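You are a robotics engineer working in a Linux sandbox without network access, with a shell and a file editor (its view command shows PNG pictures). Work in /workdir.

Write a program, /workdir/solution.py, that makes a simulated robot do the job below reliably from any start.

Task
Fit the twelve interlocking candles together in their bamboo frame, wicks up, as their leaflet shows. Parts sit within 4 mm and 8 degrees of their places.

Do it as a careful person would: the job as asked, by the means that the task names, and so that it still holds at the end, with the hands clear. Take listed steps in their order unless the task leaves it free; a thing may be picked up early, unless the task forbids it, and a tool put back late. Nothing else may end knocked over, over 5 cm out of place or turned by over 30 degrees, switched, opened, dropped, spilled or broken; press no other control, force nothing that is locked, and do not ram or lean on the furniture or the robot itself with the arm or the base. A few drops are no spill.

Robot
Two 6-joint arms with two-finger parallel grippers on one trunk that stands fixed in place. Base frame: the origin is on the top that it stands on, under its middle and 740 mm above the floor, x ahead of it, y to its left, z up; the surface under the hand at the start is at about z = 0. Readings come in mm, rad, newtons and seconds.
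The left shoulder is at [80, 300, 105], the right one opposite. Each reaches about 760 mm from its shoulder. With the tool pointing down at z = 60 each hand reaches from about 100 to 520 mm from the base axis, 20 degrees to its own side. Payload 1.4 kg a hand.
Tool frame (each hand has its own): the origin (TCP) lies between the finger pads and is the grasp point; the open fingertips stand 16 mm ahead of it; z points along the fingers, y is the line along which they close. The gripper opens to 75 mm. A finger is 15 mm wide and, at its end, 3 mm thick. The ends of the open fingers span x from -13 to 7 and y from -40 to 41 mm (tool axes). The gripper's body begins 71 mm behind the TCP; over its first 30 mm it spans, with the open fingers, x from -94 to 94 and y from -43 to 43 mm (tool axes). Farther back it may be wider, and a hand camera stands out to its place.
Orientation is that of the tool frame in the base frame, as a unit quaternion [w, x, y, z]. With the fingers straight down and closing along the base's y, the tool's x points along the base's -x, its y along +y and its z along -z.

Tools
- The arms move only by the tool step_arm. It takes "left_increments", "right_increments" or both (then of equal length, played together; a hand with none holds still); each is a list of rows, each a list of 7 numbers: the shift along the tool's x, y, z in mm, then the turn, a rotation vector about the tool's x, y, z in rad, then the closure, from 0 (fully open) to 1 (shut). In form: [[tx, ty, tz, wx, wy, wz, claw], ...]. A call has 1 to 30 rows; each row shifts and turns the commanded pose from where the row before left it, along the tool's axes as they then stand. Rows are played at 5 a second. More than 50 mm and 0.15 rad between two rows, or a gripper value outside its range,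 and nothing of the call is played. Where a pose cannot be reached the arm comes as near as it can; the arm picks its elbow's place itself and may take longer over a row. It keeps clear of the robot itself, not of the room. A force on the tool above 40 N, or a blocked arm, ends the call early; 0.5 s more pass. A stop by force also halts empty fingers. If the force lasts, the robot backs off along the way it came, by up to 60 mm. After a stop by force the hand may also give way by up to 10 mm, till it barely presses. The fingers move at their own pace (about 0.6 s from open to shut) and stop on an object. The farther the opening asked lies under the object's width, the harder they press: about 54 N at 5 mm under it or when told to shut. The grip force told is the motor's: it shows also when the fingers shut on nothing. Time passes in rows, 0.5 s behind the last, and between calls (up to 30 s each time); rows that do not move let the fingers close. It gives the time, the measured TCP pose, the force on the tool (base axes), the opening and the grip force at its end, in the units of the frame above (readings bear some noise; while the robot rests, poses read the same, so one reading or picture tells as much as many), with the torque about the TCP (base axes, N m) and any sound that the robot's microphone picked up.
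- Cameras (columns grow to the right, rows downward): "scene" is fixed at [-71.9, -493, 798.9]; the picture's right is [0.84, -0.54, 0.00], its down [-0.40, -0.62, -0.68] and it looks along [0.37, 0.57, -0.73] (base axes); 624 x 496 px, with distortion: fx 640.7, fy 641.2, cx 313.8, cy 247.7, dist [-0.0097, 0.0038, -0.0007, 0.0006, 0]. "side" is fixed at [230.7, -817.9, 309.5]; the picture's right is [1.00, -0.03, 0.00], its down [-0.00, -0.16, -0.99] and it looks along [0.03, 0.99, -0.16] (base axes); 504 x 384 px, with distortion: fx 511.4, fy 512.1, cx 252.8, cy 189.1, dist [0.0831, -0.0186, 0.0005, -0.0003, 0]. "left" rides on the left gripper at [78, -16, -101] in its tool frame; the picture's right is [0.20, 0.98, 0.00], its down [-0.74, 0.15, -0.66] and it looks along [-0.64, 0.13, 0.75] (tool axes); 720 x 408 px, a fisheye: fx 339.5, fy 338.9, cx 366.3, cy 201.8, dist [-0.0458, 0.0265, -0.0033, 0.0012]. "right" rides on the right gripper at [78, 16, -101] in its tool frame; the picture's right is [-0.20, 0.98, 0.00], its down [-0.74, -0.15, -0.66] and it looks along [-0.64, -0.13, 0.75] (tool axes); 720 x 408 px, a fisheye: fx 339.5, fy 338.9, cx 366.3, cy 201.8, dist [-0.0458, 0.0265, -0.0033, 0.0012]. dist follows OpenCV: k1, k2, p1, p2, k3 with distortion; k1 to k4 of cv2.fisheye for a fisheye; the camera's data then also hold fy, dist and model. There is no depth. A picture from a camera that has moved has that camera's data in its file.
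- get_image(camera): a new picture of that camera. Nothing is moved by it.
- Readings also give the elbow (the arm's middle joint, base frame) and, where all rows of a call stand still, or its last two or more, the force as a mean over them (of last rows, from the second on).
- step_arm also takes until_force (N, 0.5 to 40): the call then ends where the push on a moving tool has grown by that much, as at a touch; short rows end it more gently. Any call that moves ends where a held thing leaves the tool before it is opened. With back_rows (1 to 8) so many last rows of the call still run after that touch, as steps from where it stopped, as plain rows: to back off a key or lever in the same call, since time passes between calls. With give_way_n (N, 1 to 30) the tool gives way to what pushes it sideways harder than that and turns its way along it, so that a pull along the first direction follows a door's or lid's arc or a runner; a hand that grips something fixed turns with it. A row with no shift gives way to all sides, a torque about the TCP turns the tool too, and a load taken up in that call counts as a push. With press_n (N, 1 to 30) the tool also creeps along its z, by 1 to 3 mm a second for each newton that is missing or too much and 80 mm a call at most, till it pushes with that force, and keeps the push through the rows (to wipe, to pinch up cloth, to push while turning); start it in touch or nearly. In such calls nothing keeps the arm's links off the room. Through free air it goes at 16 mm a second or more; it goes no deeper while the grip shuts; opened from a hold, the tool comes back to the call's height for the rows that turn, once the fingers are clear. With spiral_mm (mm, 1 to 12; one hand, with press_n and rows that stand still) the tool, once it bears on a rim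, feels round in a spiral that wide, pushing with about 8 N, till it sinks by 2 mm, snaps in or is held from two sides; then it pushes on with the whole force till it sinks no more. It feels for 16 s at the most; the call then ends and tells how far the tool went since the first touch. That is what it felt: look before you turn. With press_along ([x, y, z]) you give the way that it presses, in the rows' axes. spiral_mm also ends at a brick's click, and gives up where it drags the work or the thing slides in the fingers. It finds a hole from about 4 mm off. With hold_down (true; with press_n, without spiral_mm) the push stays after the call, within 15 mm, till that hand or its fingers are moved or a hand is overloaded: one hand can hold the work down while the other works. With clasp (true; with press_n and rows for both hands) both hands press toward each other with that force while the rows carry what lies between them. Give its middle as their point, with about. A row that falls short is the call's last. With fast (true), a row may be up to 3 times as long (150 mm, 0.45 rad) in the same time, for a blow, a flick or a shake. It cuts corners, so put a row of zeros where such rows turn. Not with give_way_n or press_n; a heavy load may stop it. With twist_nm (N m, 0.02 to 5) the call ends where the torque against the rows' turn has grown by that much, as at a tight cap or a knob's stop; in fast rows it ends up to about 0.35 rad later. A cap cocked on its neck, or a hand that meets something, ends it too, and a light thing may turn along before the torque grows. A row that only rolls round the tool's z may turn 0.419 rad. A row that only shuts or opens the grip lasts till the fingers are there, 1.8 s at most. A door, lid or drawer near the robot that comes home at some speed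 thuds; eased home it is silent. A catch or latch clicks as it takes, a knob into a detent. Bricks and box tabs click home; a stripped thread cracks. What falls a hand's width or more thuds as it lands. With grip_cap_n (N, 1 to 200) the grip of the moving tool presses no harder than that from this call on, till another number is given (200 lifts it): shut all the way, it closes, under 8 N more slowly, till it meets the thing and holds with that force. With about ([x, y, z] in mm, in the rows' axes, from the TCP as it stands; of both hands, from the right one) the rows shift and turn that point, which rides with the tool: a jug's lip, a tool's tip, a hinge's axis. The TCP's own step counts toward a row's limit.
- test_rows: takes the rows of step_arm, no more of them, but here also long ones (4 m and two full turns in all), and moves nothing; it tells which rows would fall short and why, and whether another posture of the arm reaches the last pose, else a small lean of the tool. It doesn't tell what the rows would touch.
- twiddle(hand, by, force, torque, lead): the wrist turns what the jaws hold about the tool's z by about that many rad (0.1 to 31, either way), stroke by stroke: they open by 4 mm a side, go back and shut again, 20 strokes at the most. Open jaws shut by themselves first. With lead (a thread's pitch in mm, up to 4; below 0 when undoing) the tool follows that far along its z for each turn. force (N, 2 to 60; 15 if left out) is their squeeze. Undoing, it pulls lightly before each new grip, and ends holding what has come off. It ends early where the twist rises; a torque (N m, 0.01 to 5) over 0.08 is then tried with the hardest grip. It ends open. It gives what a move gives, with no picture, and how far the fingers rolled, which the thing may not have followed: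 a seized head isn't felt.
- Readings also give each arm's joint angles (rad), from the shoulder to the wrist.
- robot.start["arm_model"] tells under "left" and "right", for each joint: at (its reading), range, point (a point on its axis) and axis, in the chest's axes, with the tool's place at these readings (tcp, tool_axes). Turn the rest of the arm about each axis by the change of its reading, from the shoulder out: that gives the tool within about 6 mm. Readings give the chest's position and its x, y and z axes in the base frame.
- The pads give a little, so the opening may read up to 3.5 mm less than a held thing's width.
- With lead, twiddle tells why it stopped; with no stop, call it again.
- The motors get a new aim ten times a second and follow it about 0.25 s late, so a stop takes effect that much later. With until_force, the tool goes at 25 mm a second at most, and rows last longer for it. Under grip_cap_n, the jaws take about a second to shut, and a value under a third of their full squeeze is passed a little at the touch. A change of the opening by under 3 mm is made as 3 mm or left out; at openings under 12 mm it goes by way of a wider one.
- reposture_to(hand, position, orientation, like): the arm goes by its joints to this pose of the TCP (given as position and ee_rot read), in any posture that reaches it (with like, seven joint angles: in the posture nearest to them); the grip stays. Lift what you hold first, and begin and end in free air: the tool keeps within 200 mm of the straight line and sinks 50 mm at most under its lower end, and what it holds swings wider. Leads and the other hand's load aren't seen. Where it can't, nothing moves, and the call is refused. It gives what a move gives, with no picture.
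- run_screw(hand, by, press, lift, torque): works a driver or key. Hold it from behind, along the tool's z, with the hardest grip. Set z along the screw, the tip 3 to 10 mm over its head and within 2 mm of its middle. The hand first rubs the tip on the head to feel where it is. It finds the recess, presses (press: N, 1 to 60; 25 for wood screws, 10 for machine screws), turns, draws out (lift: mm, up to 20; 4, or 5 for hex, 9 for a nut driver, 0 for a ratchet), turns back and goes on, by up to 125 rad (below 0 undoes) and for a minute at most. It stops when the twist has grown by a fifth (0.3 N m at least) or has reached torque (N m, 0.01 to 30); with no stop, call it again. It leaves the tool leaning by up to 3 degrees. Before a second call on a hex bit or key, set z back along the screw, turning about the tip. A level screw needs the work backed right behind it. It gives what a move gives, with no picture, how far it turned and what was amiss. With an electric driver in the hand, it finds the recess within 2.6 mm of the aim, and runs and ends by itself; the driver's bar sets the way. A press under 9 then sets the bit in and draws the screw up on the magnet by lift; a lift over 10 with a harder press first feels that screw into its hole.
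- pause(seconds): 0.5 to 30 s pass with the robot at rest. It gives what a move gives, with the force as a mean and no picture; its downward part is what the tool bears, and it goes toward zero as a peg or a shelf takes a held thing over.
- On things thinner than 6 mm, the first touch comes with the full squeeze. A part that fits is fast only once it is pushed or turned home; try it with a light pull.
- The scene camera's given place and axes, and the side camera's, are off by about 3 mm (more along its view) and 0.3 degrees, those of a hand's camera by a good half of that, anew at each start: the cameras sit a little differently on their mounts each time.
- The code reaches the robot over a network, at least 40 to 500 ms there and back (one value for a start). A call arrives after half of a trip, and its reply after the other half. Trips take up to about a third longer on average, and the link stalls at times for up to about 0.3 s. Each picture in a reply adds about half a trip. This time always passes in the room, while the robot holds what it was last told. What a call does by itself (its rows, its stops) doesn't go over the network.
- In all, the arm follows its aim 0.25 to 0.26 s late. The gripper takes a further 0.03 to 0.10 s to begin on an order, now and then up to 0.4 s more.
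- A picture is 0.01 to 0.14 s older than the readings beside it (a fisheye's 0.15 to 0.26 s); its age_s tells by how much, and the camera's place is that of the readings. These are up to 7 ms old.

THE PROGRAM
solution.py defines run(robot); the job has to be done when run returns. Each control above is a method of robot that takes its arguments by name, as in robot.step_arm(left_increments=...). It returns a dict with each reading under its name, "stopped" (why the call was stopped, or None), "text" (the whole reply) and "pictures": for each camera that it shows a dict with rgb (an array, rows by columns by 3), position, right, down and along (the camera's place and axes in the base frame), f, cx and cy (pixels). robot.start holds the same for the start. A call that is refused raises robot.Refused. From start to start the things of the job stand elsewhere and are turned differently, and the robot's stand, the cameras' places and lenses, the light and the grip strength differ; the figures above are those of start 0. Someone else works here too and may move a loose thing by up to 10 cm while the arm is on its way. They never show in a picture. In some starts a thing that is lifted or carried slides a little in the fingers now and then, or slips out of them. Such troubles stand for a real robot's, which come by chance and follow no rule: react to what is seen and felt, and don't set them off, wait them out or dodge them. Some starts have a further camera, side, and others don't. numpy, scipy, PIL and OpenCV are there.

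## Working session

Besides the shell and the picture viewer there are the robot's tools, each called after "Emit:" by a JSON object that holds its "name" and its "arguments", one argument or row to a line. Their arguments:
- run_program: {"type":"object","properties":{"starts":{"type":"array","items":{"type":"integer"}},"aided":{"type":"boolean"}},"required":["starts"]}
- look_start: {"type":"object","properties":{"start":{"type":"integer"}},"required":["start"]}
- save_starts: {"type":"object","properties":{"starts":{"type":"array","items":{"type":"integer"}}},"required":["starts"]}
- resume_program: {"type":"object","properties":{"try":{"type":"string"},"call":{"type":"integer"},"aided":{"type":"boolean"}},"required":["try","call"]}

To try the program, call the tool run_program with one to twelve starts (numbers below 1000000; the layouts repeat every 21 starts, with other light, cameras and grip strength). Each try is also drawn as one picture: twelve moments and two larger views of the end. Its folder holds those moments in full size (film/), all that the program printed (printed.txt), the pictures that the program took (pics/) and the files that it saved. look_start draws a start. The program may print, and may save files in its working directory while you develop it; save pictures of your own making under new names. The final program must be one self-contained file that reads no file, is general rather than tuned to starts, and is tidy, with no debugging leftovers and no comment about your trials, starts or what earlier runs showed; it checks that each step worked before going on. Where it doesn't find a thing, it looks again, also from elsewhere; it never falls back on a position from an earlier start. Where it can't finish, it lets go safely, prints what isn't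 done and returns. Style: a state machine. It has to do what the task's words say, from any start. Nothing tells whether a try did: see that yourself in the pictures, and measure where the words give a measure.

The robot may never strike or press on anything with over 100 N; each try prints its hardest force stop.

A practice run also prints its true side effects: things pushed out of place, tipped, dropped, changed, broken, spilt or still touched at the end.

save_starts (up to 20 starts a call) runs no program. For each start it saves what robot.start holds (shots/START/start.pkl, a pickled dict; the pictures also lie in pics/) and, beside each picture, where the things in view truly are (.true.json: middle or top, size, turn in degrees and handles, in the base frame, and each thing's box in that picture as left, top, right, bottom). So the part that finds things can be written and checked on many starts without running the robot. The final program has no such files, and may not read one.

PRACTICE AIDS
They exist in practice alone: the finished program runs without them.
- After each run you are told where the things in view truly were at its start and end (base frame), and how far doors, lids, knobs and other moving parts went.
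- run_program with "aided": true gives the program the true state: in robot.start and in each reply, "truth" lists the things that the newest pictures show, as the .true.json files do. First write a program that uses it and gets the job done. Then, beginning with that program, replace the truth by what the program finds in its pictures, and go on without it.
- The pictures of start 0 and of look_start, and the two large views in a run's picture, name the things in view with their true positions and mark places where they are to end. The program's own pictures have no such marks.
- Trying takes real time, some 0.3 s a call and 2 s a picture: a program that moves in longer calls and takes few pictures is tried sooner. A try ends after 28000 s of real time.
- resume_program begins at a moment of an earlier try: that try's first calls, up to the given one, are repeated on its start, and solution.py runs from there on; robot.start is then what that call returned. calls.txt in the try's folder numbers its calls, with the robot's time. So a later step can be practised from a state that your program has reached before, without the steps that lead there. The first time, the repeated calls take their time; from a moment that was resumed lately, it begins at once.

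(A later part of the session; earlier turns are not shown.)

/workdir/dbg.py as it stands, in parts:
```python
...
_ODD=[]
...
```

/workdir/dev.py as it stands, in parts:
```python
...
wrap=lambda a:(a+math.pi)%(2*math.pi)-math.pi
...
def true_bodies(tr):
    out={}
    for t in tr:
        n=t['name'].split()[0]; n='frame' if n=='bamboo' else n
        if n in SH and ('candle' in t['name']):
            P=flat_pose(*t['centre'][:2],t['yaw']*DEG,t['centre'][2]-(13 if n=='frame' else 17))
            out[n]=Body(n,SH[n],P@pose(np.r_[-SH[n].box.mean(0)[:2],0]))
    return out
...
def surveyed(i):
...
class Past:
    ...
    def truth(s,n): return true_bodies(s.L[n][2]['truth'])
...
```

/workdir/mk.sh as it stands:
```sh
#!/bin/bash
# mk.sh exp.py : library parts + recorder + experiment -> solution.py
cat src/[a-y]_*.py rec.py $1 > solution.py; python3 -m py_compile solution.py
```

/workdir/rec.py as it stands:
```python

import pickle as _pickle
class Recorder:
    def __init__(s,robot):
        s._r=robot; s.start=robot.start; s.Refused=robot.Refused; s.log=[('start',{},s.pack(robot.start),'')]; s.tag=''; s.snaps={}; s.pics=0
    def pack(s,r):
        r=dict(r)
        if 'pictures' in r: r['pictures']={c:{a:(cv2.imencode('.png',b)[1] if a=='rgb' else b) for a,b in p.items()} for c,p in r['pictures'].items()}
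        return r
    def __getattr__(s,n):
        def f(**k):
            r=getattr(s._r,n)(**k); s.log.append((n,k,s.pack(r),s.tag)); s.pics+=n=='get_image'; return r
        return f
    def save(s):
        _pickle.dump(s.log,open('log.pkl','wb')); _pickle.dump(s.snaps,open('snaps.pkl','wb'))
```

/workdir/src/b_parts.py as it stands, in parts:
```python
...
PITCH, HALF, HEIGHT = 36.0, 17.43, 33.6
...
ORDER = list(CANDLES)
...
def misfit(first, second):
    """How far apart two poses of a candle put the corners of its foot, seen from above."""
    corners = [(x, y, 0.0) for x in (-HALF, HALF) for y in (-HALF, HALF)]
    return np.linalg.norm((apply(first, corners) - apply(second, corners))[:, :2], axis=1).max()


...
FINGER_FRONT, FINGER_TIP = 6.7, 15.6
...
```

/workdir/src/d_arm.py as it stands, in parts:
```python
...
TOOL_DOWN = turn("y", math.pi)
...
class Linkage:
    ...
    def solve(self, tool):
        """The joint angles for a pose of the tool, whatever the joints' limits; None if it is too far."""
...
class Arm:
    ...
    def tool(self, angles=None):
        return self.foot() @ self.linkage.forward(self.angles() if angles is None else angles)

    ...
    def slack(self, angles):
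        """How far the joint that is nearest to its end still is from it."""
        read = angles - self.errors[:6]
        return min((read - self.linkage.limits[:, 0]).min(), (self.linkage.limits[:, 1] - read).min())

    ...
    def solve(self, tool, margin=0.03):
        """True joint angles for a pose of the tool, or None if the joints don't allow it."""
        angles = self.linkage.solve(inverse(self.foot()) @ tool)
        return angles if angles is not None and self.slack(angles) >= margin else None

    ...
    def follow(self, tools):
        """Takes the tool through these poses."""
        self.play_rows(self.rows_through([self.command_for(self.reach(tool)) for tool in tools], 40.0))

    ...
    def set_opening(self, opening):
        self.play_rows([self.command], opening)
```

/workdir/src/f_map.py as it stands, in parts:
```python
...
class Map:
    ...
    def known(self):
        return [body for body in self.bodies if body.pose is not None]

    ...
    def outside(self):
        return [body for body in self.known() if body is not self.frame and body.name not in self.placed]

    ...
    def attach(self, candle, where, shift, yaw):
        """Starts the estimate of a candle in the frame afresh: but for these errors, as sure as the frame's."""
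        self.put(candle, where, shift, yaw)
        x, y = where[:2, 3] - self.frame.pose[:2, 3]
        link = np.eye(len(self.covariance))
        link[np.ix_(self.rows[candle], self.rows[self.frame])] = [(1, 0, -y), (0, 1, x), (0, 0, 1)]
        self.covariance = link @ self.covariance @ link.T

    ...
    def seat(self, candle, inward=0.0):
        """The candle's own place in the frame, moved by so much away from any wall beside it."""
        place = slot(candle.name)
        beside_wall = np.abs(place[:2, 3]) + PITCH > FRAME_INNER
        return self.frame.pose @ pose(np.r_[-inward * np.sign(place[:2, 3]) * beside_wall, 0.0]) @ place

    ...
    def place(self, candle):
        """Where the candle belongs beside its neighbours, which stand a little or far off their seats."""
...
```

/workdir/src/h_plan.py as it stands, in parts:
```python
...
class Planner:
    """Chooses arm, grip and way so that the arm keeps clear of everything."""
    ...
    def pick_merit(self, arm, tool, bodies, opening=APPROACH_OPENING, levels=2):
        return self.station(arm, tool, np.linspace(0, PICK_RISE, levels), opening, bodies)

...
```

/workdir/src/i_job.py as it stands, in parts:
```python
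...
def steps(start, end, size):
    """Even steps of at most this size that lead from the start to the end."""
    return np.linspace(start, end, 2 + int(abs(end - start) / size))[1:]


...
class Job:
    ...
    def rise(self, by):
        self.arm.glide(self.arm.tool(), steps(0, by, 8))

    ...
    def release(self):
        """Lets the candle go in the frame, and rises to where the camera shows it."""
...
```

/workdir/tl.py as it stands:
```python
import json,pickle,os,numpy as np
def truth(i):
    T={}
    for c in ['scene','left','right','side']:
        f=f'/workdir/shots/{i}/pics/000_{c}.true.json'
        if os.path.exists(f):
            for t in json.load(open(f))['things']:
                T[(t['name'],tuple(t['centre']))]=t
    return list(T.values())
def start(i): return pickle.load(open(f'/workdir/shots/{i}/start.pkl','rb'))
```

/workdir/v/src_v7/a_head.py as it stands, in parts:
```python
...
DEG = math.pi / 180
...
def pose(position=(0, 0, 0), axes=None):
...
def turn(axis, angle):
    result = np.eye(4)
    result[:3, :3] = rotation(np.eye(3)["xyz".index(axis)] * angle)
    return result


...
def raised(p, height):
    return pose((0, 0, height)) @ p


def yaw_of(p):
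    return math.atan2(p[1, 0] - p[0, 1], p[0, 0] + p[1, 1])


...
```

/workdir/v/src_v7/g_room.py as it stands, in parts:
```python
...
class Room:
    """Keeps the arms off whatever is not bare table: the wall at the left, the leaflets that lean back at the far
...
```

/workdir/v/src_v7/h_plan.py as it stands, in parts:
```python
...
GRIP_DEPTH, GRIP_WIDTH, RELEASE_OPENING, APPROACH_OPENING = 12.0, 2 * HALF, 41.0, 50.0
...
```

```bash
cd /workdir; export OMP_NUM_THREADS=1 OPENBLAS_NUM_THREADS=1; cat v/o1.txt | tail -2; cat t12.py t15.py
```

```text
017_start50 looks 51 find_frame calls 5 from absorb 1 found 0 time 4
022_start116 looks 54 find_frame calls 7 from absorb 1 found 0 time 10
from dev import *
import time,warnings; warnings.simplefilter('ignore',DeprecationWarning)
for i in map(int,sys.argv[1:]):
    B=true_bodies(truth(i)); M=None; S=[]; t0=time.time()
    for A,p,t,r in replay('007_start%d'%i): S.append((A,A.measured.copy(),A.view_of(p)))
    M=Map([S[0][0],S[-1][0]])
    for ps in range(2):
        out=[]; M.covariance*=2
        for A,q,v in S:
            seen=M.absorb(A,q,v); out.append(len(seen))
            if len(sys.argv)==2: print(A.side,seen,A.play/DEG,round(time.time()-t0,1))
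        a,d,E=against_truth(M,B)
        print(i,out,'missing',[b.name for b in M.bodies if b.pose is None],'gauge',round(a,1),d.round(),'max err',np.abs(list(E.values())).max(0),[n for n,e in E.items() if e[0]>3 or abs(e[1])>3],round(time.time()-t0,1))
    print('   ',[np.r_[A.errors[:6]/DEG,A.errors[6:9],A.errors[9:]/DEG].round(1) for A in M.arms])
    pickle.dump(([b.pose for b in M.bodies],[v.pose for A,q,v in S],[A.errors for A in M.arms]),open('v/map%d.pkl'%i,'wb'))
from dev import *
import time
def simulate(M,R,label):
    P=Planner(M,R); out=[]; act=None; t0=time.time(); bad=0
    for A in M.arms: A.measured=PARKED[A.side]-A.errors[:6]
    for n in ORDER:
        s=n[:3]+':'; plain=True
        for k in range(5):
            p=P.choose(M.candles[n],act)
            if p is None: s+='NONE'; plain=False; bad+=1; break
            c=p.candle; g=p.grip; A=p.arm
            if act not in (None,A):
                if not P.route(act,PARKED[act.side],50): s+='NOPARK'; bad+=1
                act.measured=PARKED[act.side]-act.errors[:6]
            act=A; m=P.pick_merit(A,c.pose@g,M.others(c)); t1=time.time()
            q=A.solve(raised(c.pose@g,PICK_RISE)); w1=P.route(A,q,50)
            A.measured=q-A.errors[:6]; load=apply(inverse(g),c.shape.points[::8]); c.pose=None
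            goal=M.seat(c) if p.spot is None else p.spot
            q=A.solve_leaning(raised(goal@g,ARRIVAL_RISE if p.spot is None else PICK_RISE)); w2=P.route(A,q,35,load); A.measured=q-A.errors[:6]
            s+='%s%s%d/%d/%d(%d)%s%s '%('' if c.name==n else '['+c.name+']',A.side[0],*p.pinch[:3],m,'' if w1 and w2 else 'NOWAY%d%d'%(w1 is None,w2 is None),'{%d,%d,%.0fs}'%(len(w1 or []),len(w2 or []),time.time()-t1) if time.time()-t1>2 else ''); c.pose=goal
            bad+=not(w1 and w2); plain&=bool(w1 and w2 and p.spot is None and '{' not in s)
            if p.spot is None: break
        else: s+='LOOP'; bad+=1
        c=M.candles[n]; c.pose=M.seat(c); M.placed.append(n)
        if not plain: out.append(s)
    print(label,'BAD' if bad else 'ok',round(time.time()-t0),' '.join(out),flush=True)
if __name__=='__main__':
  for i in map(int,sys.argv[1:]):
    M,V=surveyed(i); R=Room(V,M.known(),M.arms); B=true_bodies(truth(i))
    if abs(wrap(yaw_of(M.frame.pose)-yaw_of(B['frame'].pose)))>1.5: M.frame.pose=M.frame.pose@turn('z',np.pi)
    simulate(M,R,i)
```

```bash
cd /workdir; export OMP_NUM_THREADS=1 OPENBLAS_NUM_THREADS=1; (python3 t12.py 0 1 2 3 4 5 6 7 8 9 10 > v/o1.txt 2>&1; python3 t15.py 0 1 2 3 4 5 6 7 8 9 10 > v/o3.txt 2>&1) & (python3 t12.py 11 12 13 14 15 16 17 18 19 20 > v/o2.txt 2>&1; python3 t15.py 11 12 13 14 15 16 17 18 19 20 > v/o4.txt 2>&1); wait; cat v/o1.txt v/o2.txt | grep missing | awk 'NR%2==0' | sed 's/\[[0-9, ]*\] missing/missing/'; cat v/o3.txt v/o4.txt
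```

```text
0 missing [] gauge -0.9 [ 1. -4.] max err [1.05 0.56] [] 27.8
1 missing [] gauge -0.2 [-7. -1.] max err [1.47 0.58] [] 29.5
2 missing [] gauge 0.6 [-2.  7.] max err [1.87 0.61] [] 26.9
3 missing [] gauge -0.4 [ 7. -3.] max err [1.07 0.51] [] 29.1
4 missing [] gauge 0.0 [-3.  0.] max err [1.13 0.62] [] 34.3
5 missing [] gauge 0.1 [-3. -1.] max err [1.24 0.96] [] 31.1
6 missing [] gauge -0.7 [ 3. -5.] max err [1.23 0.73] [] 22.9
7 missing [] gauge -0.2 [ 6. -3.] max err [1.08 0.51] [] 29.4
8 missing [] gauge 0.3 [4. 3.] max err [1.38 0.52] [] 26.7
9 missing [] gauge -0.2 [13. -3.] max err [1.29 0.53] [] 31.3
10 missing [] gauge 0.3 [2. 2.] max err [1.01 0.78] [] 31.1
11 missing [] gauge 0.6 [2. 3.] max err [1.34 0.67] [] 31.4
12 missing [] gauge 0.2 [11.  1.] max err [1.14 0.51] [] 24.9
13 missing [] gauge 0.2 [-0.  5.] max err [1.28 0.56] [] 25.3
14 missing [] gauge 0.5 [1. 2.] max err [1.35 0.67] [] 25.7
15 missing [] gauge 0.3 [4. 3.] max err [1.07 0.5 ] [] 35.8
16 missing [] gauge 0.7 [-6.  2.] max err [1.74 0.63] [] 23.9
17 missing [] gauge 0.2 [4. 1.] max err [1.38 0.62] [] 26.8
18 missing [] gauge 0.1 [11. -0.] max err [1.48 0.77] [] 28.5
19 missing [] gauge -0.0 [-8.  1.] max err [1.11 0.77] [] 28.1
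20 missing [] gauge -0.2 [-9.  1.] max err [1.62 0.69] [] 25.9
0 ok 3 whi:r0/0/0(-72) r2/0/0(12) 
1 ok 3 blu:l0/-8/0(13) l1/0/0(14) 
2 ok 3 ora:r1/16/-8(14) r3/8/0(14) 
3 ok 4 gre:l2/32/-8(14) l2/0/0(14)  red:l3/-32/8(6) l3/0/0(14) 
4 ok 4 whi:r1/-8/0(14) l2/0/0(-57)  pin:l3/-24/-8(14) l2/0/0(14) 
5 ok 3 red:l3/0/-8(14) l2/0/0(14) 
6 ok 3 gre:l0/-16/0(14) l2/16/0(14)  ora:r0/0/0(-15) r3/24/0(14) 
7 ok 4 yel:l3/0/8(14) l0/24/0(14)  gre:l1/0/0(9) l0/8/0(14) 
8 ok 4 yel:l1/-24/16(11) l2/8/0(14)  gre:l3/-8/0(14) l3/8/0(14)  bro:r2/0/0(14) l3/0/0(-58) 
9 ok 3 bla:l2/-8/-16(12) l2/0/0(14) 
10 ok 3 whi:l2/0/8(14) l2/0/0(14)  red:l0/8/-8(8) l2/0/0(14) 
11 ok 4 pur:l0/0/-8(14) l2/8/0(14)  bro:r2/0/0(14) l2/0/0(-95) 
12 ok 5 pur:l1/0/0(14) l2/0/0(14)  gre:l1/-24/-16(10) l2/0/0(14)  red:l1/-32/0(7) l2/0/0(14)  bla:l1/-16/0(14) l3/0/0(14) 
13 ok 6 yel:l2/-32/-8(7) l0/0/0(14)  whi:l2/0/8(14) l2/0/0(14)  tea:r0/-8/0(13) l3/0/0(-80)  gre:l1/-32/8(10) l2/0/0(14)  bla:l0/0/-16(11) l2/0/0(14) 
14 ok 5 tea:r0/-8/0(13) l1/0/0(-84)  red:l3/-8/16(12) l3/0/0(14)  bla:l1/-16/-8(13) l3/0/0(14) 
15 ok 4 whi:r3/32/-16(10) l0/0/0(-54)  red:l0/-32/-16(9) l1/0/0(14) 
16 ok 5 tea:r3/0/0(-3) r1/8/0(14)  blu:r2/0/0(-20) l0/0/0(-57)  red:l3/-24/8(3) l3/0/0(14) 
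17 ok 4 whi:r2/0/0(14) l2/0/0(-95)  tea:r2/0/0(14) l2/-8/0(-82) 
18 ok 2 
19 ok 2 
20 ok 3 bro:r0/-8/0(14) l2/0/0(-58) 
```

```bash
cd /workdir; cat > shove.py <<'E'
def _meddle(J):
    rng=np.random.default_rng(int(J.robot.start['pictures']['right']['rgb'].sum())); release=J.release
    ks={int(rng.choice([1,2,3])),int(rng.choice([4,5])),int(rng.choice([6,7,8]))}
    def release2():
        W=J.world; k=len(W.placed)+1
        if k in ks:
            ks.discard(k); A=J.arm; F=W.frame.pose
            d=F[:3,:3]@np.array([rng.uniform(0,25)*(k<4),-rng.uniform(10,27),0]); t=raised(A.tool(),2)
            way=[pose(s*d)@t for s in steps(0,1,1.5/np.linalg.norm(d))]
            if all(A.solve(w) is not None and J.planner.slack(A,A.solve(w),41,W.outside())>0 for w in way):
                A.follow(way); J.hold=None; A.set_opening(RELEASE_OPENING); J.rise(40)
                W.attach(J.candle,W.seat(J.candle),0.4,0.5*DEG); W.placed.append(J.candle.name); J.candle.tumbled=False
                _ODD.append('SHOVE%d/%.0f@%d'%(k,np.linalg.norm(d),len(J.robot.log)-1))
                return J.choose
        return release()
    J.release=release2
    home=J.push_home
    def home2(*a):
        _ODD.append('HOME%.0f@%d'%(misfit(J.world.place(J.candle),J.world.seat(J.candle)),len(J.robot.log)-1)); return home(*a)
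    J.push_home=home2
E
cat shove.py dbg.py > shovedbg.py; ./mk.sh shovedbg.py; cp -r src v/src_v8
```

```text
(no output)
```

Emit:
{"name": "run_program", "arguments": {
  "starts": [60,61,62,63,64,65],
  "aided": true
}}

```text
start 60: the program ran to its end; ended at 749 s after 334 calls; force stops 0; side effects: none; picture: runs/025_start60/film.png
truly, at the start (base frame, mm): bamboo candle frame middle [352.0, 5.0, 13.0], turned -174.0 degrees; yellow interlocking candle middle [242.0, 241.0, 17.0], turned -82.0 degrees; white interlocking candle middle [91.0, -100.0, 17.0], turned -49.0 degrees; grey interlocking candle middle [136.0, 166.0, 17.0], turned -127.0 degrees; purple interlocking candle middle [142.0, 43.0, 17.0], turned 148.0 degrees; teal interlocking candle middle [393.0, -152.0, 17.0], turned 141.0 degrees; pink interlocking candle middle [243.0, 142.0, 17.0], turned -99.0 degrees; green interlocking candle middle [447.0, 300.0, 17.0], turned -126.0 degrees; orange interlocking candle middle [258.0, -147.0, 17.0], turned 147.0 degrees; blue interlocking candle middle [499.0, -145.0, 17.0], turned -163.0 degrees; brown interlocking candle middle [421.0, 142.0, 17.0], turned 151.0 degrees; red interlocking candle middle [356.0, 227.0, 17.0], turned 116.0 degrees; black interlocking candle middle [171.0, -32.0, 17.0], turned -103.0 degrees; corner post middle [390.0, -290.0, 55.0], turned -90.0 degrees; corner post middle [440.0, -290.0, 55.0], turned -90.0 degrees; corner post middle [390.0, -240.0, 55.0], turned -90.0 degrees
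truly, at the end (base frame, mm): bamboo candle frame middle [352.0, 5.0, 13.0], turned -174.0 degrees; yellow interlocking candle middle [403.0, -20.0, 31.0], turned -175.0 degrees; white interlocking candle middle [367.0, -30.0, 31.0], turned -175.0 degrees; grey interlocking candle middle [337.0, -27.0, 31.0], turned -176.0 degrees; purple interlocking candle middle [307.0, -30.0, 31.0], turned -175.0 degrees; teal interlocking candle middle [406.0, 11.0, 31.0], turned -173.0 degrees; pink interlocking candle middle [375.0, 6.0, 31.0], turned -175.0 degrees; green interlocking candle middle [334.0, 8.0, 31.0], turned -175.0 degrees; orange interlocking candle middle [299.0, -1.0, 31.0], turned -175.0 degrees; blue interlocking candle middle [398.0, 41.0, 31.0], turned -174.0 degrees; brown interlocking candle middle [367.0, 43.0, 31.0], turned -175.0 degrees; red interlocking candle middle [332.0, 39.0, 31.0], turned -174.0 degrees; black interlocking candle middle [296.0, 30.0, 31.0], turned -175.0 degrees; smooth mould wall middle [226.0, -265.0, 48.0], turned -90.0 degrees; smooth mould wall middle [264.0, -265.0, 48.0], turned -90.0 degrees; fluted mould wall middle [302.0, -265.0, 48.0], turned -90.0 degrees
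All twelve candles stand in the frame.
real 1209 placed 12 | searc:yel@32 SHOVE3/15@85 back_:pur@97 back_:pur@104 back_:pur@111 put_a:pur@112 inspe:pur@119 HOME12@139 SHOVE4/10@145 SHOVE8/11@218 put_a:blu@226 p:bro=0.2 p:bla=0.4 inspe:bla@324

start 61: the program ran to its end; ended at 707 s after 312 calls; force stops 0; side effects: none; picture: runs/025_start61/film.png
truly, at the start (base frame, mm): bamboo candle frame middle [303.0, 100.0, 13.0], turned -96.0 degrees; yellow interlocking candle middle [154.0, 135.0, 17.0], turned -93.0 degrees; white interlocking candle middle [253.0, -95.0, 17.0], turned -5.0 degrees; grey interlocking candle middle [233.0, 327.0, 17.0], turned -84.0 degrees; purple interlocking candle middle [170.0, 10.0, 17.0], turned -141.0 degrees; teal interlocking candle middle [111.0, -97.0, 17.0], turned -101.0 degrees; pink interlocking candle middle [443.0, 69.0, 17.0], turned 124.0 degrees; green interlocking candle middle [61.0, 127.0, 17.0], turned -106.0 degrees; orange interlocking candle middle [471.0, -14.0, 17.0], turned -168.0 degrees; blue interlocking candle middle [91.0, 29.0, 17.0], turned -53.0 degrees; brown interlocking candle middle [380.0, -54.0, 17.0], turned -43.0 degrees; red interlocking candle middle [373.0, 268.0, 17.0], turned -75.0 degrees; black interlocking candle middle [226.0, 261.0, 17.0], turned 8.0 degrees; corner post middle [390.0, -290.0, 55.0], turned -90.0 degrees; corner post middle [440.0, -290.0, 55.0], turned -90.0 degrees; corner post middle [390.0, -240.0, 55.0], turned -90.0 degrees
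truly, at the end (base frame, mm): bamboo candle frame middle [303.0, 100.0, 13.0], turned -96.0 degrees; yellow interlocking candle middle [325.0, 145.0, 31.0], turned -89.0 degrees; white interlocking candle middle [331.0, 110.0, 31.0], turned -89.0 degrees; grey interlocking candle middle [326.0, 79.0, 31.0], turned -89.0 degrees; purple interlocking candle middle [326.0, 48.0, 31.0], turned -95.0 degrees; teal interlocking candle middle [294.0, 152.0, 31.0], turned -94.0 degrees; pink interlocking candle middle [445.0, 96.0, 17.0], turned 160.0 degrees; green interlocking candle middle [61.0, 127.0, 17.0], turned -106.0 degrees; orange interlocking candle middle [471.0, -14.0, 17.0], turned -168.0 degrees; blue interlocking candle middle [91.0, 29.0, 17.0], turned -53.0 degrees; brown interlocking candle middle [380.0, -54.0, 17.0], turned -43.0 degrees; red interlocking candle middle [373.0, 268.0, 17.0], turned -75.0 degrees; black interlocking candle middle [226.0, 261.0, 17.0], turned 8.0 degrees; smooth mould wall middle [226.0, -265.0, 48.0], turned -90.0 degrees; smooth mould wall middle [264.0, -265.0, 48.0], turned -90.0 degrees; fluted mould wall middle [302.0, -265.0, 48.0], turned -90.0 degrees
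Not done (too many tries to insert the pink candle). Not in the frame: pink, green, orange, blue, brown, red, black.
real 1132 placed 5 | SHOVE1/19@43 searc:whi@51 HOME21@61 SHOVE5/22@123 back_:pin@137 back_:pin@144 back_:pin@152 put_a:pin@153 inspe:pin@159 back_:pin@180 back_:pin@188 back_:pin@195 put_a:pin@196 inspe:pin@202 back_:pin@225 back_:pin@233 back_:pin@241 put_a:pin@242 inspe:pin@249 back_:pin@264 back_:pin@272 back_:pin@280 put_a:pin@281 inspe:pin@287 back_:pin@304 aband:pin@305 put_a:pin@305

start 62: the program ran to its end; ended at 991 s after 480 calls; force stops 0; side effects: none; picture: runs/025_start62/film.png
truly, at the start (base frame, mm): bamboo candle frame middle [395.0, 76.0, 13.0], turned 66.0 degrees; yellow interlocking candle middle [330.0, 349.0, 17.0], turned -87.0 degrees; white interlocking candle middle [196.0, -99.0, 17.0], turned -73.0 degrees; grey interlocking candle middle [228.0, 207.0, 17.0], turned -170.0 degrees; purple interlocking candle middle [448.0, -138.0, 17.0], turned 12.0 degrees; teal interlocking candle middle [221.0, -168.0, 17.0], turned 64.0 degrees; pink interlocking candle middle [126.0, 171.0, 17.0], turned -173.0 degrees; green interlocking candle middle [209.0, 120.0, 17.0], turned 142.0 degrees; orange interlocking candle middle [379.0, 280.0, 17.0], turned 72.0 degrees; blue interlocking candle middle [187.0, 33.0, 17.0], turned 115.0 degrees; brown interlocking candle middle [25.0, -111.0, 17.0], turned -156.0 degrees; red interlocking candle middle [175.0, 352.0, 17.0], turned 44.0 degrees; black interlocking candle middle [235.0, 277.0, 17.0], turned -111.0 degrees; corner post middle [390.0, -290.0, 55.0], turned -90.0 degrees; corner post middle [440.0, -290.0, 55.0], turned -90.0 degrees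; corner post middle [390.0, -240.0, 55.0], turned -90.0 degrees
truly, at the end (base frame, mm): bamboo candle frame middle [395.0, 76.0, 13.0], turned 66.0 degrees; yellow interlocking candle middle [356.0, 40.0, 31.0], turned 67.0 degrees; white interlocking candle middle [365.0, 75.0, 31.0], turned 69.0 degrees; grey interlocking candle middle [379.0, 101.0, 31.0], turned 69.0 degrees; purple interlocking candle middle [389.0, 130.0, 31.0], turned 71.0 degrees; teal interlocking candle middle [384.0, 22.0, 31.0], turned 66.0 degrees; pink interlocking candle middle [395.0, 52.0, 31.0], turned 71.0 degrees; green interlocking candle middle [413.0, 88.0, 31.0], turned 71.0 degrees; orange interlocking candle middle [420.0, 124.0, 31.0], turned 68.0 degrees; blue interlocking candle middle [384.0, -74.0, 17.0], turned -1.0 degrees; brown interlocking candle middle [25.0, -111.0, 17.0], turned -156.0 degrees; red interlocking candle middle [175.0, 352.0, 17.0], turned 44.0 degrees; black interlocking candle middle [235.0, 277.0, 17.0], turned -111.0 degrees; smooth mould wall middle [226.0, -265.0, 48.0], turned -90.0 degrees; smooth mould wall middle [264.0, -265.0, 48.0], turned -90.0 degrees; fluted mould wall middle [302.0, -265.0, 48.0], turned -90.0 degrees
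Not done (too many tries to insert the blue candle). Not in the frame: blue, brown, red, black.
real 1541 placed 8 | SHOVE3/32@87 back_:pur@100 back_:pur@108 back_:pur@116 put_a:pur@117 inspe:pur@123 HOME43@139 back_:tea@161 back_:tea@169 back_:tea@177 put_a:tea@178 inspe:tea@184 HOME13@208 SHOVE5/20@214 searc:pin@222 back_:pin@231 HOME12@239 inspe:pin@245 SHOVE7/23@264 searc:ora@273 HOME13@283 back_:blu@302 back_:blu@311 back_:blu@319 put_a:blu@320 inspe:blu@326 back_:blu@344 back_:blu@352 back_:blu@359 put_a:blu@360 inspe:blu@366 back_:blu@384 back_:blu@393 back_:blu@400 put_a:blu@401 inspe:blu@407 back_:blu@427 back_:blu@435 back_:blu@443 put_a:blu@444 inspe:blu@450 back_:blu@472 aband:blu@473 put_a:blu@473

start 63: the program ran to its end; ended at 1357 s after 567 calls; force stops 0; side effects: none; picture: runs/025_start63/film.png
truly, at the start (base frame, mm): bamboo candle frame middle [321.0, -19.0, 13.0], turned 92.0 degrees; yellow interlocking candle middle [455.0, 35.0, 17.0], turned 72.0 degrees; white interlocking candle middle [400.0, -164.0, 17.0], turned -145.0 degrees; grey interlocking candle middle [235.0, 124.0, 17.0], turned 155.0 degrees; purple interlocking candle middle [120.0, -115.0, 17.0], turned -160.0 degrees; teal interlocking candle middle [190.0, -85.0, 17.0], turned -178.0 degrees; pink interlocking candle middle [342.0, 191.0, 17.0], turned 176.0 degrees; green interlocking candle middle [452.0, 352.0, 17.0], turned -173.0 degrees; orange interlocking candle middle [486.0, -48.0, 17.0], turned 144.0 degrees; blue interlocking candle middle [183.0, 22.0, 17.0], turned 71.0 degrees; brown interlocking candle middle [485.0, 204.0, 17.0], turned -13.0 degrees; red interlocking candle middle [200.0, 231.0, 17.0], turned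 -45.0 degrees; black interlocking candle middle [230.0, 348.0, 17.0], turned 120.0 degrees; corner post middle [390.0, -290.0, 55.0], turned -90.0 degrees; corner post middle [440.0, -290.0, 55.0], turned -90.0 degrees; corner post middle [390.0, -240.0, 55.0], turned -90.0 degrees
truly, at the end (base frame, mm): bamboo candle frame middle [321.0, -19.0, 13.0], turned 93.0 degrees; yellow interlocking candle middle [294.0, -69.0, 31.0], turned 91.0 degrees; white interlocking candle middle [288.0, -33.0, 31.0], turned 92.0 degrees; grey interlocking candle middle [291.0, -3.0, 31.0], turned 93.0 degrees; purple interlocking candle middle [289.0, 27.0, 31.0], turned 94.0 degrees; teal interlocking candle middle [324.0, -73.0, 31.0], turned 92.0 degrees; pink interlocking candle middle [323.0, -42.0, 31.0], turned 92.0 degrees; green interlocking candle middle [326.0, -1.0, 31.0], turned 92.0 degrees; orange interlocking candle middle [320.0, 35.0, 31.0], turned 92.0 degrees; blue interlocking candle middle [355.0, -67.0, 31.0], turned 92.0 degrees; brown interlocking candle middle [359.0, -37.0, 31.0], turned 92.0 degrees; red interlocking candle middle [357.0, 0.0, 31.0], turned 92.0 degrees; black interlocking candle middle [350.0, 36.0, 31.0], turned 92.0 degrees; smooth mould wall middle [226.0, -265.0, 48.0], turned -90.0 degrees; smooth mould wall middle [264.0, -265.0, 48.0], turned -90.0 degrees; fluted mould wall middle [302.0, -265.0, 48.0], turned -90.0 degrees
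All twelve candles stand in the frame.
real 2043 placed 12 | SHOVE3/30@98 HOME30@113 SHOVE4/13@118 back_:tea@131 back_:tea@138 back_:tea@145 put_a:tea@146 inspe:tea@152 s:yel=1/0@164 p:yel=1.7 HOME9@185 back_:pin@209 back_:pin@219 back_:pin@229 put_a:pin@230 inspe:pin@236 back_:pin@252 inspe:pin@266 back_:gre@284 back_:gre@292 back_:gre@299 put_a:gre@300 inspe:gre@306 back_:gre@323 back_:gre@331 back_:gre@339 put_a:gre@340 s:gre=0/0@350 inspe:gre@350 back_:gre@368 back_:gre@375 back_:gre@382 put_a:gre@383 inspe:gre@389 HOME8@406 SHOVE7/23@411 HOME18@427 regri:ora@433 back_:ora@436 slide@439 inspe:ora@450 HOME9@471 searc:bro@487 p:bla=-0.1 inspe:bla@545 p:gre=1.3 inspe:gre@562

start 64: the program ran to its end; ended at 804 s after 363 calls; force stops 0; side effects: none; picture: runs/025_start64/film.png
truly, at the start (base frame, mm): bamboo candle frame middle [378.0, 168.0, 13.0], turned -37.0 degrees; yellow interlocking candle middle [178.0, 349.0, 17.0], turned -130.0 degrees; white interlocking candle middle [437.0, -34.0, 17.0], turned 9.0 degrees; grey interlocking candle middle [495.0, 408.0, 17.0], turned 89.0 degrees; purple interlocking candle middle [146.0, 147.0, 17.0], turned 120.0 degrees; teal interlocking candle middle [259.0, 15.0, 17.0], turned -106.0 degrees; pink interlocking candle middle [416.0, 377.0, 17.0], turned -14.0 degrees; green interlocking candle middle [283.0, 337.0, 17.0], turned -41.0 degrees; orange interlocking candle middle [231.0, 237.0, 17.0], turned -8.0 degrees; blue interlocking candle middle [10.0, 92.0, 17.0], turned -177.0 degrees; brown interlocking candle middle [326.0, -10.0, 17.0], turned -99.0 degrees; red interlocking candle middle [174.0, 248.0, 17.0], turned -98.0 degrees; black interlocking candle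 middle [351.0, 425.0, 17.0], turned 1.0 degrees; wick pin middle [415.0, -242.0, 64.0], turned 90.0 degrees; corner post middle [390.0, -190.0, 55.0], turned -90.0 degrees; corner post middle [440.0, -190.0, 55.0], turned -90.0 degrees
truly, at the end (base frame, mm): bamboo candle frame middle [378.0, 168.0, 13.0], turned -37.0 degrees; yellow interlocking candle middle [357.0, 221.0, 31.0], turned -37.0 degrees; white interlocking candle middle [389.0, 202.0, 31.0], turned -39.0 degrees; grey interlocking candle middle [410.0, 180.0, 31.0], turned -38.0 degrees; purple interlocking candle middle [435.0, 162.0, 31.0], turned -38.0 degrees; teal interlocking candle middle [334.0, 200.0, 31.0], turned -37.0 degrees; pink interlocking candle middle [359.0, 182.0, 31.0], turned -39.0 degrees; green interlocking candle middle [388.0, 153.0, 31.0], turned -38.0 degrees; orange interlocking candle middle [420.0, 135.0, 31.0], turned -38.0 degrees; blue interlocking candle middle [319.0, 173.0, 31.0], turned -37.0 degrees; brown interlocking candle middle [340.0, 151.0, 31.0], turned -37.0 degrees; red interlocking candle middle [369.0, 129.0, 31.0], turned -38.0 degrees; black interlocking candle middle [401.0, 111.0, 31.0], turned -37.0 degrees; smooth mould wall middle [226.0, -165.0, 48.0], turned -90.0 degrees; smooth mould wall middle [264.0, -165.0, 48.0], turned -90.0 degrees; fluted mould wall middle [302.0, -165.0, 48.0], turned -90.0 degrees
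All twelve candles stand in the frame.
real 1224 placed 12 | SHOVE1/26@42 searc:whi@52 HOME28@62 SHOVE4/20@109 back_:tea@121 back_:tea@128 searc:tea@133 HOME10@143 inspe:tea@149 s:pur=7/8@160 regri:pur@160 back_:pur@163 put_a:pur@166 inspe:pur@172 HOME26@188 s:gre=0/0@225 SHOVE7/11@243 p:bla=-0.2 inspe:bla@355

start 65: the program ran to its end; ended at 752 s after 342 calls; force stops 0; side effects: none; picture: runs/025_start65/film.png
truly, at the start (base frame, mm): bamboo candle frame middle [331.0, 105.0, 13.0], turned -92.0 degrees; yellow interlocking candle middle [148.0, 39.0, 17.0], turned -40.0 degrees; white interlocking candle middle [482.0, -111.0, 17.0], turned -46.0 degrees; grey interlocking candle middle [433.0, 341.0, 17.0], turned 63.0 degrees; purple interlocking candle middle [268.0, -24.0, 17.0], turned -169.0 degrees; teal interlocking candle middle [389.0, -77.0, 17.0], turned 154.0 degrees; pink interlocking candle middle [129.0, 140.0, 17.0], turned -79.0 degrees; green interlocking candle middle [449.0, 87.0, 17.0], turned -109.0 degrees; orange interlocking candle middle [563.0, -184.0, 17.0], turned 46.0 degrees; blue interlocking candle middle [144.0, -147.0, 17.0], turned -170.0 degrees; brown interlocking candle middle [380.0, -144.0, 17.0], turned 168.0 degrees; red interlocking candle middle [422.0, 242.0, 17.0], turned 26.0 degrees; black interlocking candle middle [240.0, 287.0, 17.0], turned 173.0 degrees; corner post middle [390.0, -290.0, 55.0], turned -90.0 degrees; corner post middle [440.0, -290.0, 55.0], turned -90.0 degrees; corner post middle [390.0, -240.0, 55.0], turned -90.0 degrees
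truly, at the end (base frame, mm): bamboo candle frame middle [331.0, 105.0, 13.0], turned -92.0 degrees; yellow interlocking candle middle [359.0, 152.0, 31.0], turned -97.0 degrees; white interlocking candle middle [359.0, 116.0, 31.0], turned -99.0 degrees; grey interlocking candle middle [348.0, 87.0, 31.0], turned -99.0 degrees; purple interlocking candle middle [342.0, 58.0, 31.0], turned -99.0 degrees; teal interlocking candle middle [327.0, 159.0, 31.0], turned -89.0 degrees; pink interlocking candle middle [189.0, 104.0, 17.0], turned -160.0 degrees; green interlocking candle middle [449.0, 87.0, 17.0], turned -109.0 degrees; orange interlocking candle middle [563.0, -184.0, 17.0], turned 46.0 degrees; blue interlocking candle middle [144.0, -147.0, 17.0], turned -170.0 degrees; brown interlocking candle middle [380.0, -144.0, 17.0], turned 168.0 degrees; red interlocking candle middle [422.0, 242.0, 17.0], turned 26.0 degrees; black interlocking candle middle [240.0, 287.0, 17.0], turned 173.0 degrees; smooth mould wall middle [226.0, -265.0, 48.0], turned -90.0 degrees; smooth mould wall middle [264.0, -265.0, 48.0], turned -90.0 degrees; fluted mould wall middle [302.0, -265.0, 48.0], turned -90.0 degrees
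Not done (too many tries to insert the pink candle). Not in the frame: pink, green, orange, blue, brown, red, black.
real 1203 placed 5 | SHOVE1/20@43 HOME16@58 p:gre=2.1 SHOVE4/23@111 searc:tea@119 HOME12@129 p:tea=2.0 inspe:tea@142 s:pur=0/0@156 p:pur=1.2 back_:pin@175 back_:pin@183 back_:pin@191 put_a:pin@192 inspe:pin@198 back_:pin@215 back_:pin@222 back_:pin@230 put_a:pin@231 inspe:pin@237 back_:pin@255 back_:pin@263 back_:pin@271 put_a:pin@272 inspe:pin@279 back_:pin@295 back_:pin@302 back_:pin@312 put_a:pin@313 inspe:pin@319 back_:pin@334 aband:pin@335 put_a:pin@335
```

```bash
cd /workdir; export OMP_NUM_THREADS=1 OPENBLAS_NUM_THREADS=1
cat > t60.py <<'E'
from dev import *
for i in range(21):
    M,V=surveyed(i); R=Room(V,M.known(),M.arms); B=true_bodies(truth(i)); P=Planner(M,R)
    if abs(wrap(yaw_of(M.frame.pose)-yaw_of(B['frame'].pose)))>1.5: M.frame.pose=M.frame.pose@turn('z',np.pi)
    out=[]
    for k in (2,4,8):
        for n in ORDER[:k]: M.candles[n].pose=M.seat(M.candles[n])
        for n,side in {2:[('white',0)],4:[(n,3) for n in ORDER[:4]],8:[(n,3) for n in ORDER[4:8]]}[k]:
            c=M.candles[n]; s=''
            for kind in 'FS':
                ok=[]
                for A in M.arms:
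                    base=M.seat(c)@turn('z',side*np.pi/2)
                    if kind=='F': T=[(base@pose((HALF+4,0,18))@turn('y',t*DEG)@turn('x',l*DEG)@TOOL_DOWN@pose((-FINGER_FRONT,0,-FINGER_TIP)),20) for t in (0,8,16,24) for l in (0,10,-10)]
                    else: T=[(base@pose((HALF+15+2.7,0,18))@turn('y',t*DEG)@turn('z',q*np.pi/2)@turn('y',l*DEG)@TOOL_DOWN@pose((-1,0,-FINGER_TIP)),0) for t in (10,18) for q in (1,-1) for l in (0,12,-12)]
                    ok+=[P.pick_merit(A,t,M.known(),o)>=0 for t,o in T]
                s+=kind if any(ok) else '-'
            out.append(s)
    print(i,round(yaw_of(M.frame.pose)/DEG),' '.join(out),flush=True)
E
python3 t60.py
```

```text
0 93 FS FS FS FS FS FS FS FS FS
1 -37 FS FS FS FS FS FS FS FS FS
2 -93 FS FS FS FS FS -S FS FS FS
3 -180 FS FS FS FS FS FS -S -S FS
4 -96 FS -S -S -S FS -S -S -S -S
5 -97 FS -S -S -S -S -S -S -S -S
6 -80 FS -S -S -S -S -S -S -S FS
7 174 FS FS FS FS FS FS FS FS FS
8 -80 FS -S -S -S -S -S -S FS FS
9 -80 FS FS FS FS FS FS FS FS FS
10 -88 FS -S FS FS FS -S FS FS FS
11 -86 FS FS FS FS FS FS FS FS FS
12 -90 FS FS FS FS FS FS FS FS FS
13 -92 FS FS FS FS FS FS FS FS FS
14 -26 F- FS FS FS FS FS FS FS FS
15 172 FS FS FS FS FS FS FS FS FS
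16 -179 FS FS FS FS FS FS FS -S -S
17 -90 FS -S FS FS FS FS FS FS FS
18 -174 FS FS FS FS FS FS FS FS FS
19 -96 FS FS FS FS FS -S FS FS FS
20 67 FS FS F- F- F- F- -- -- --
```

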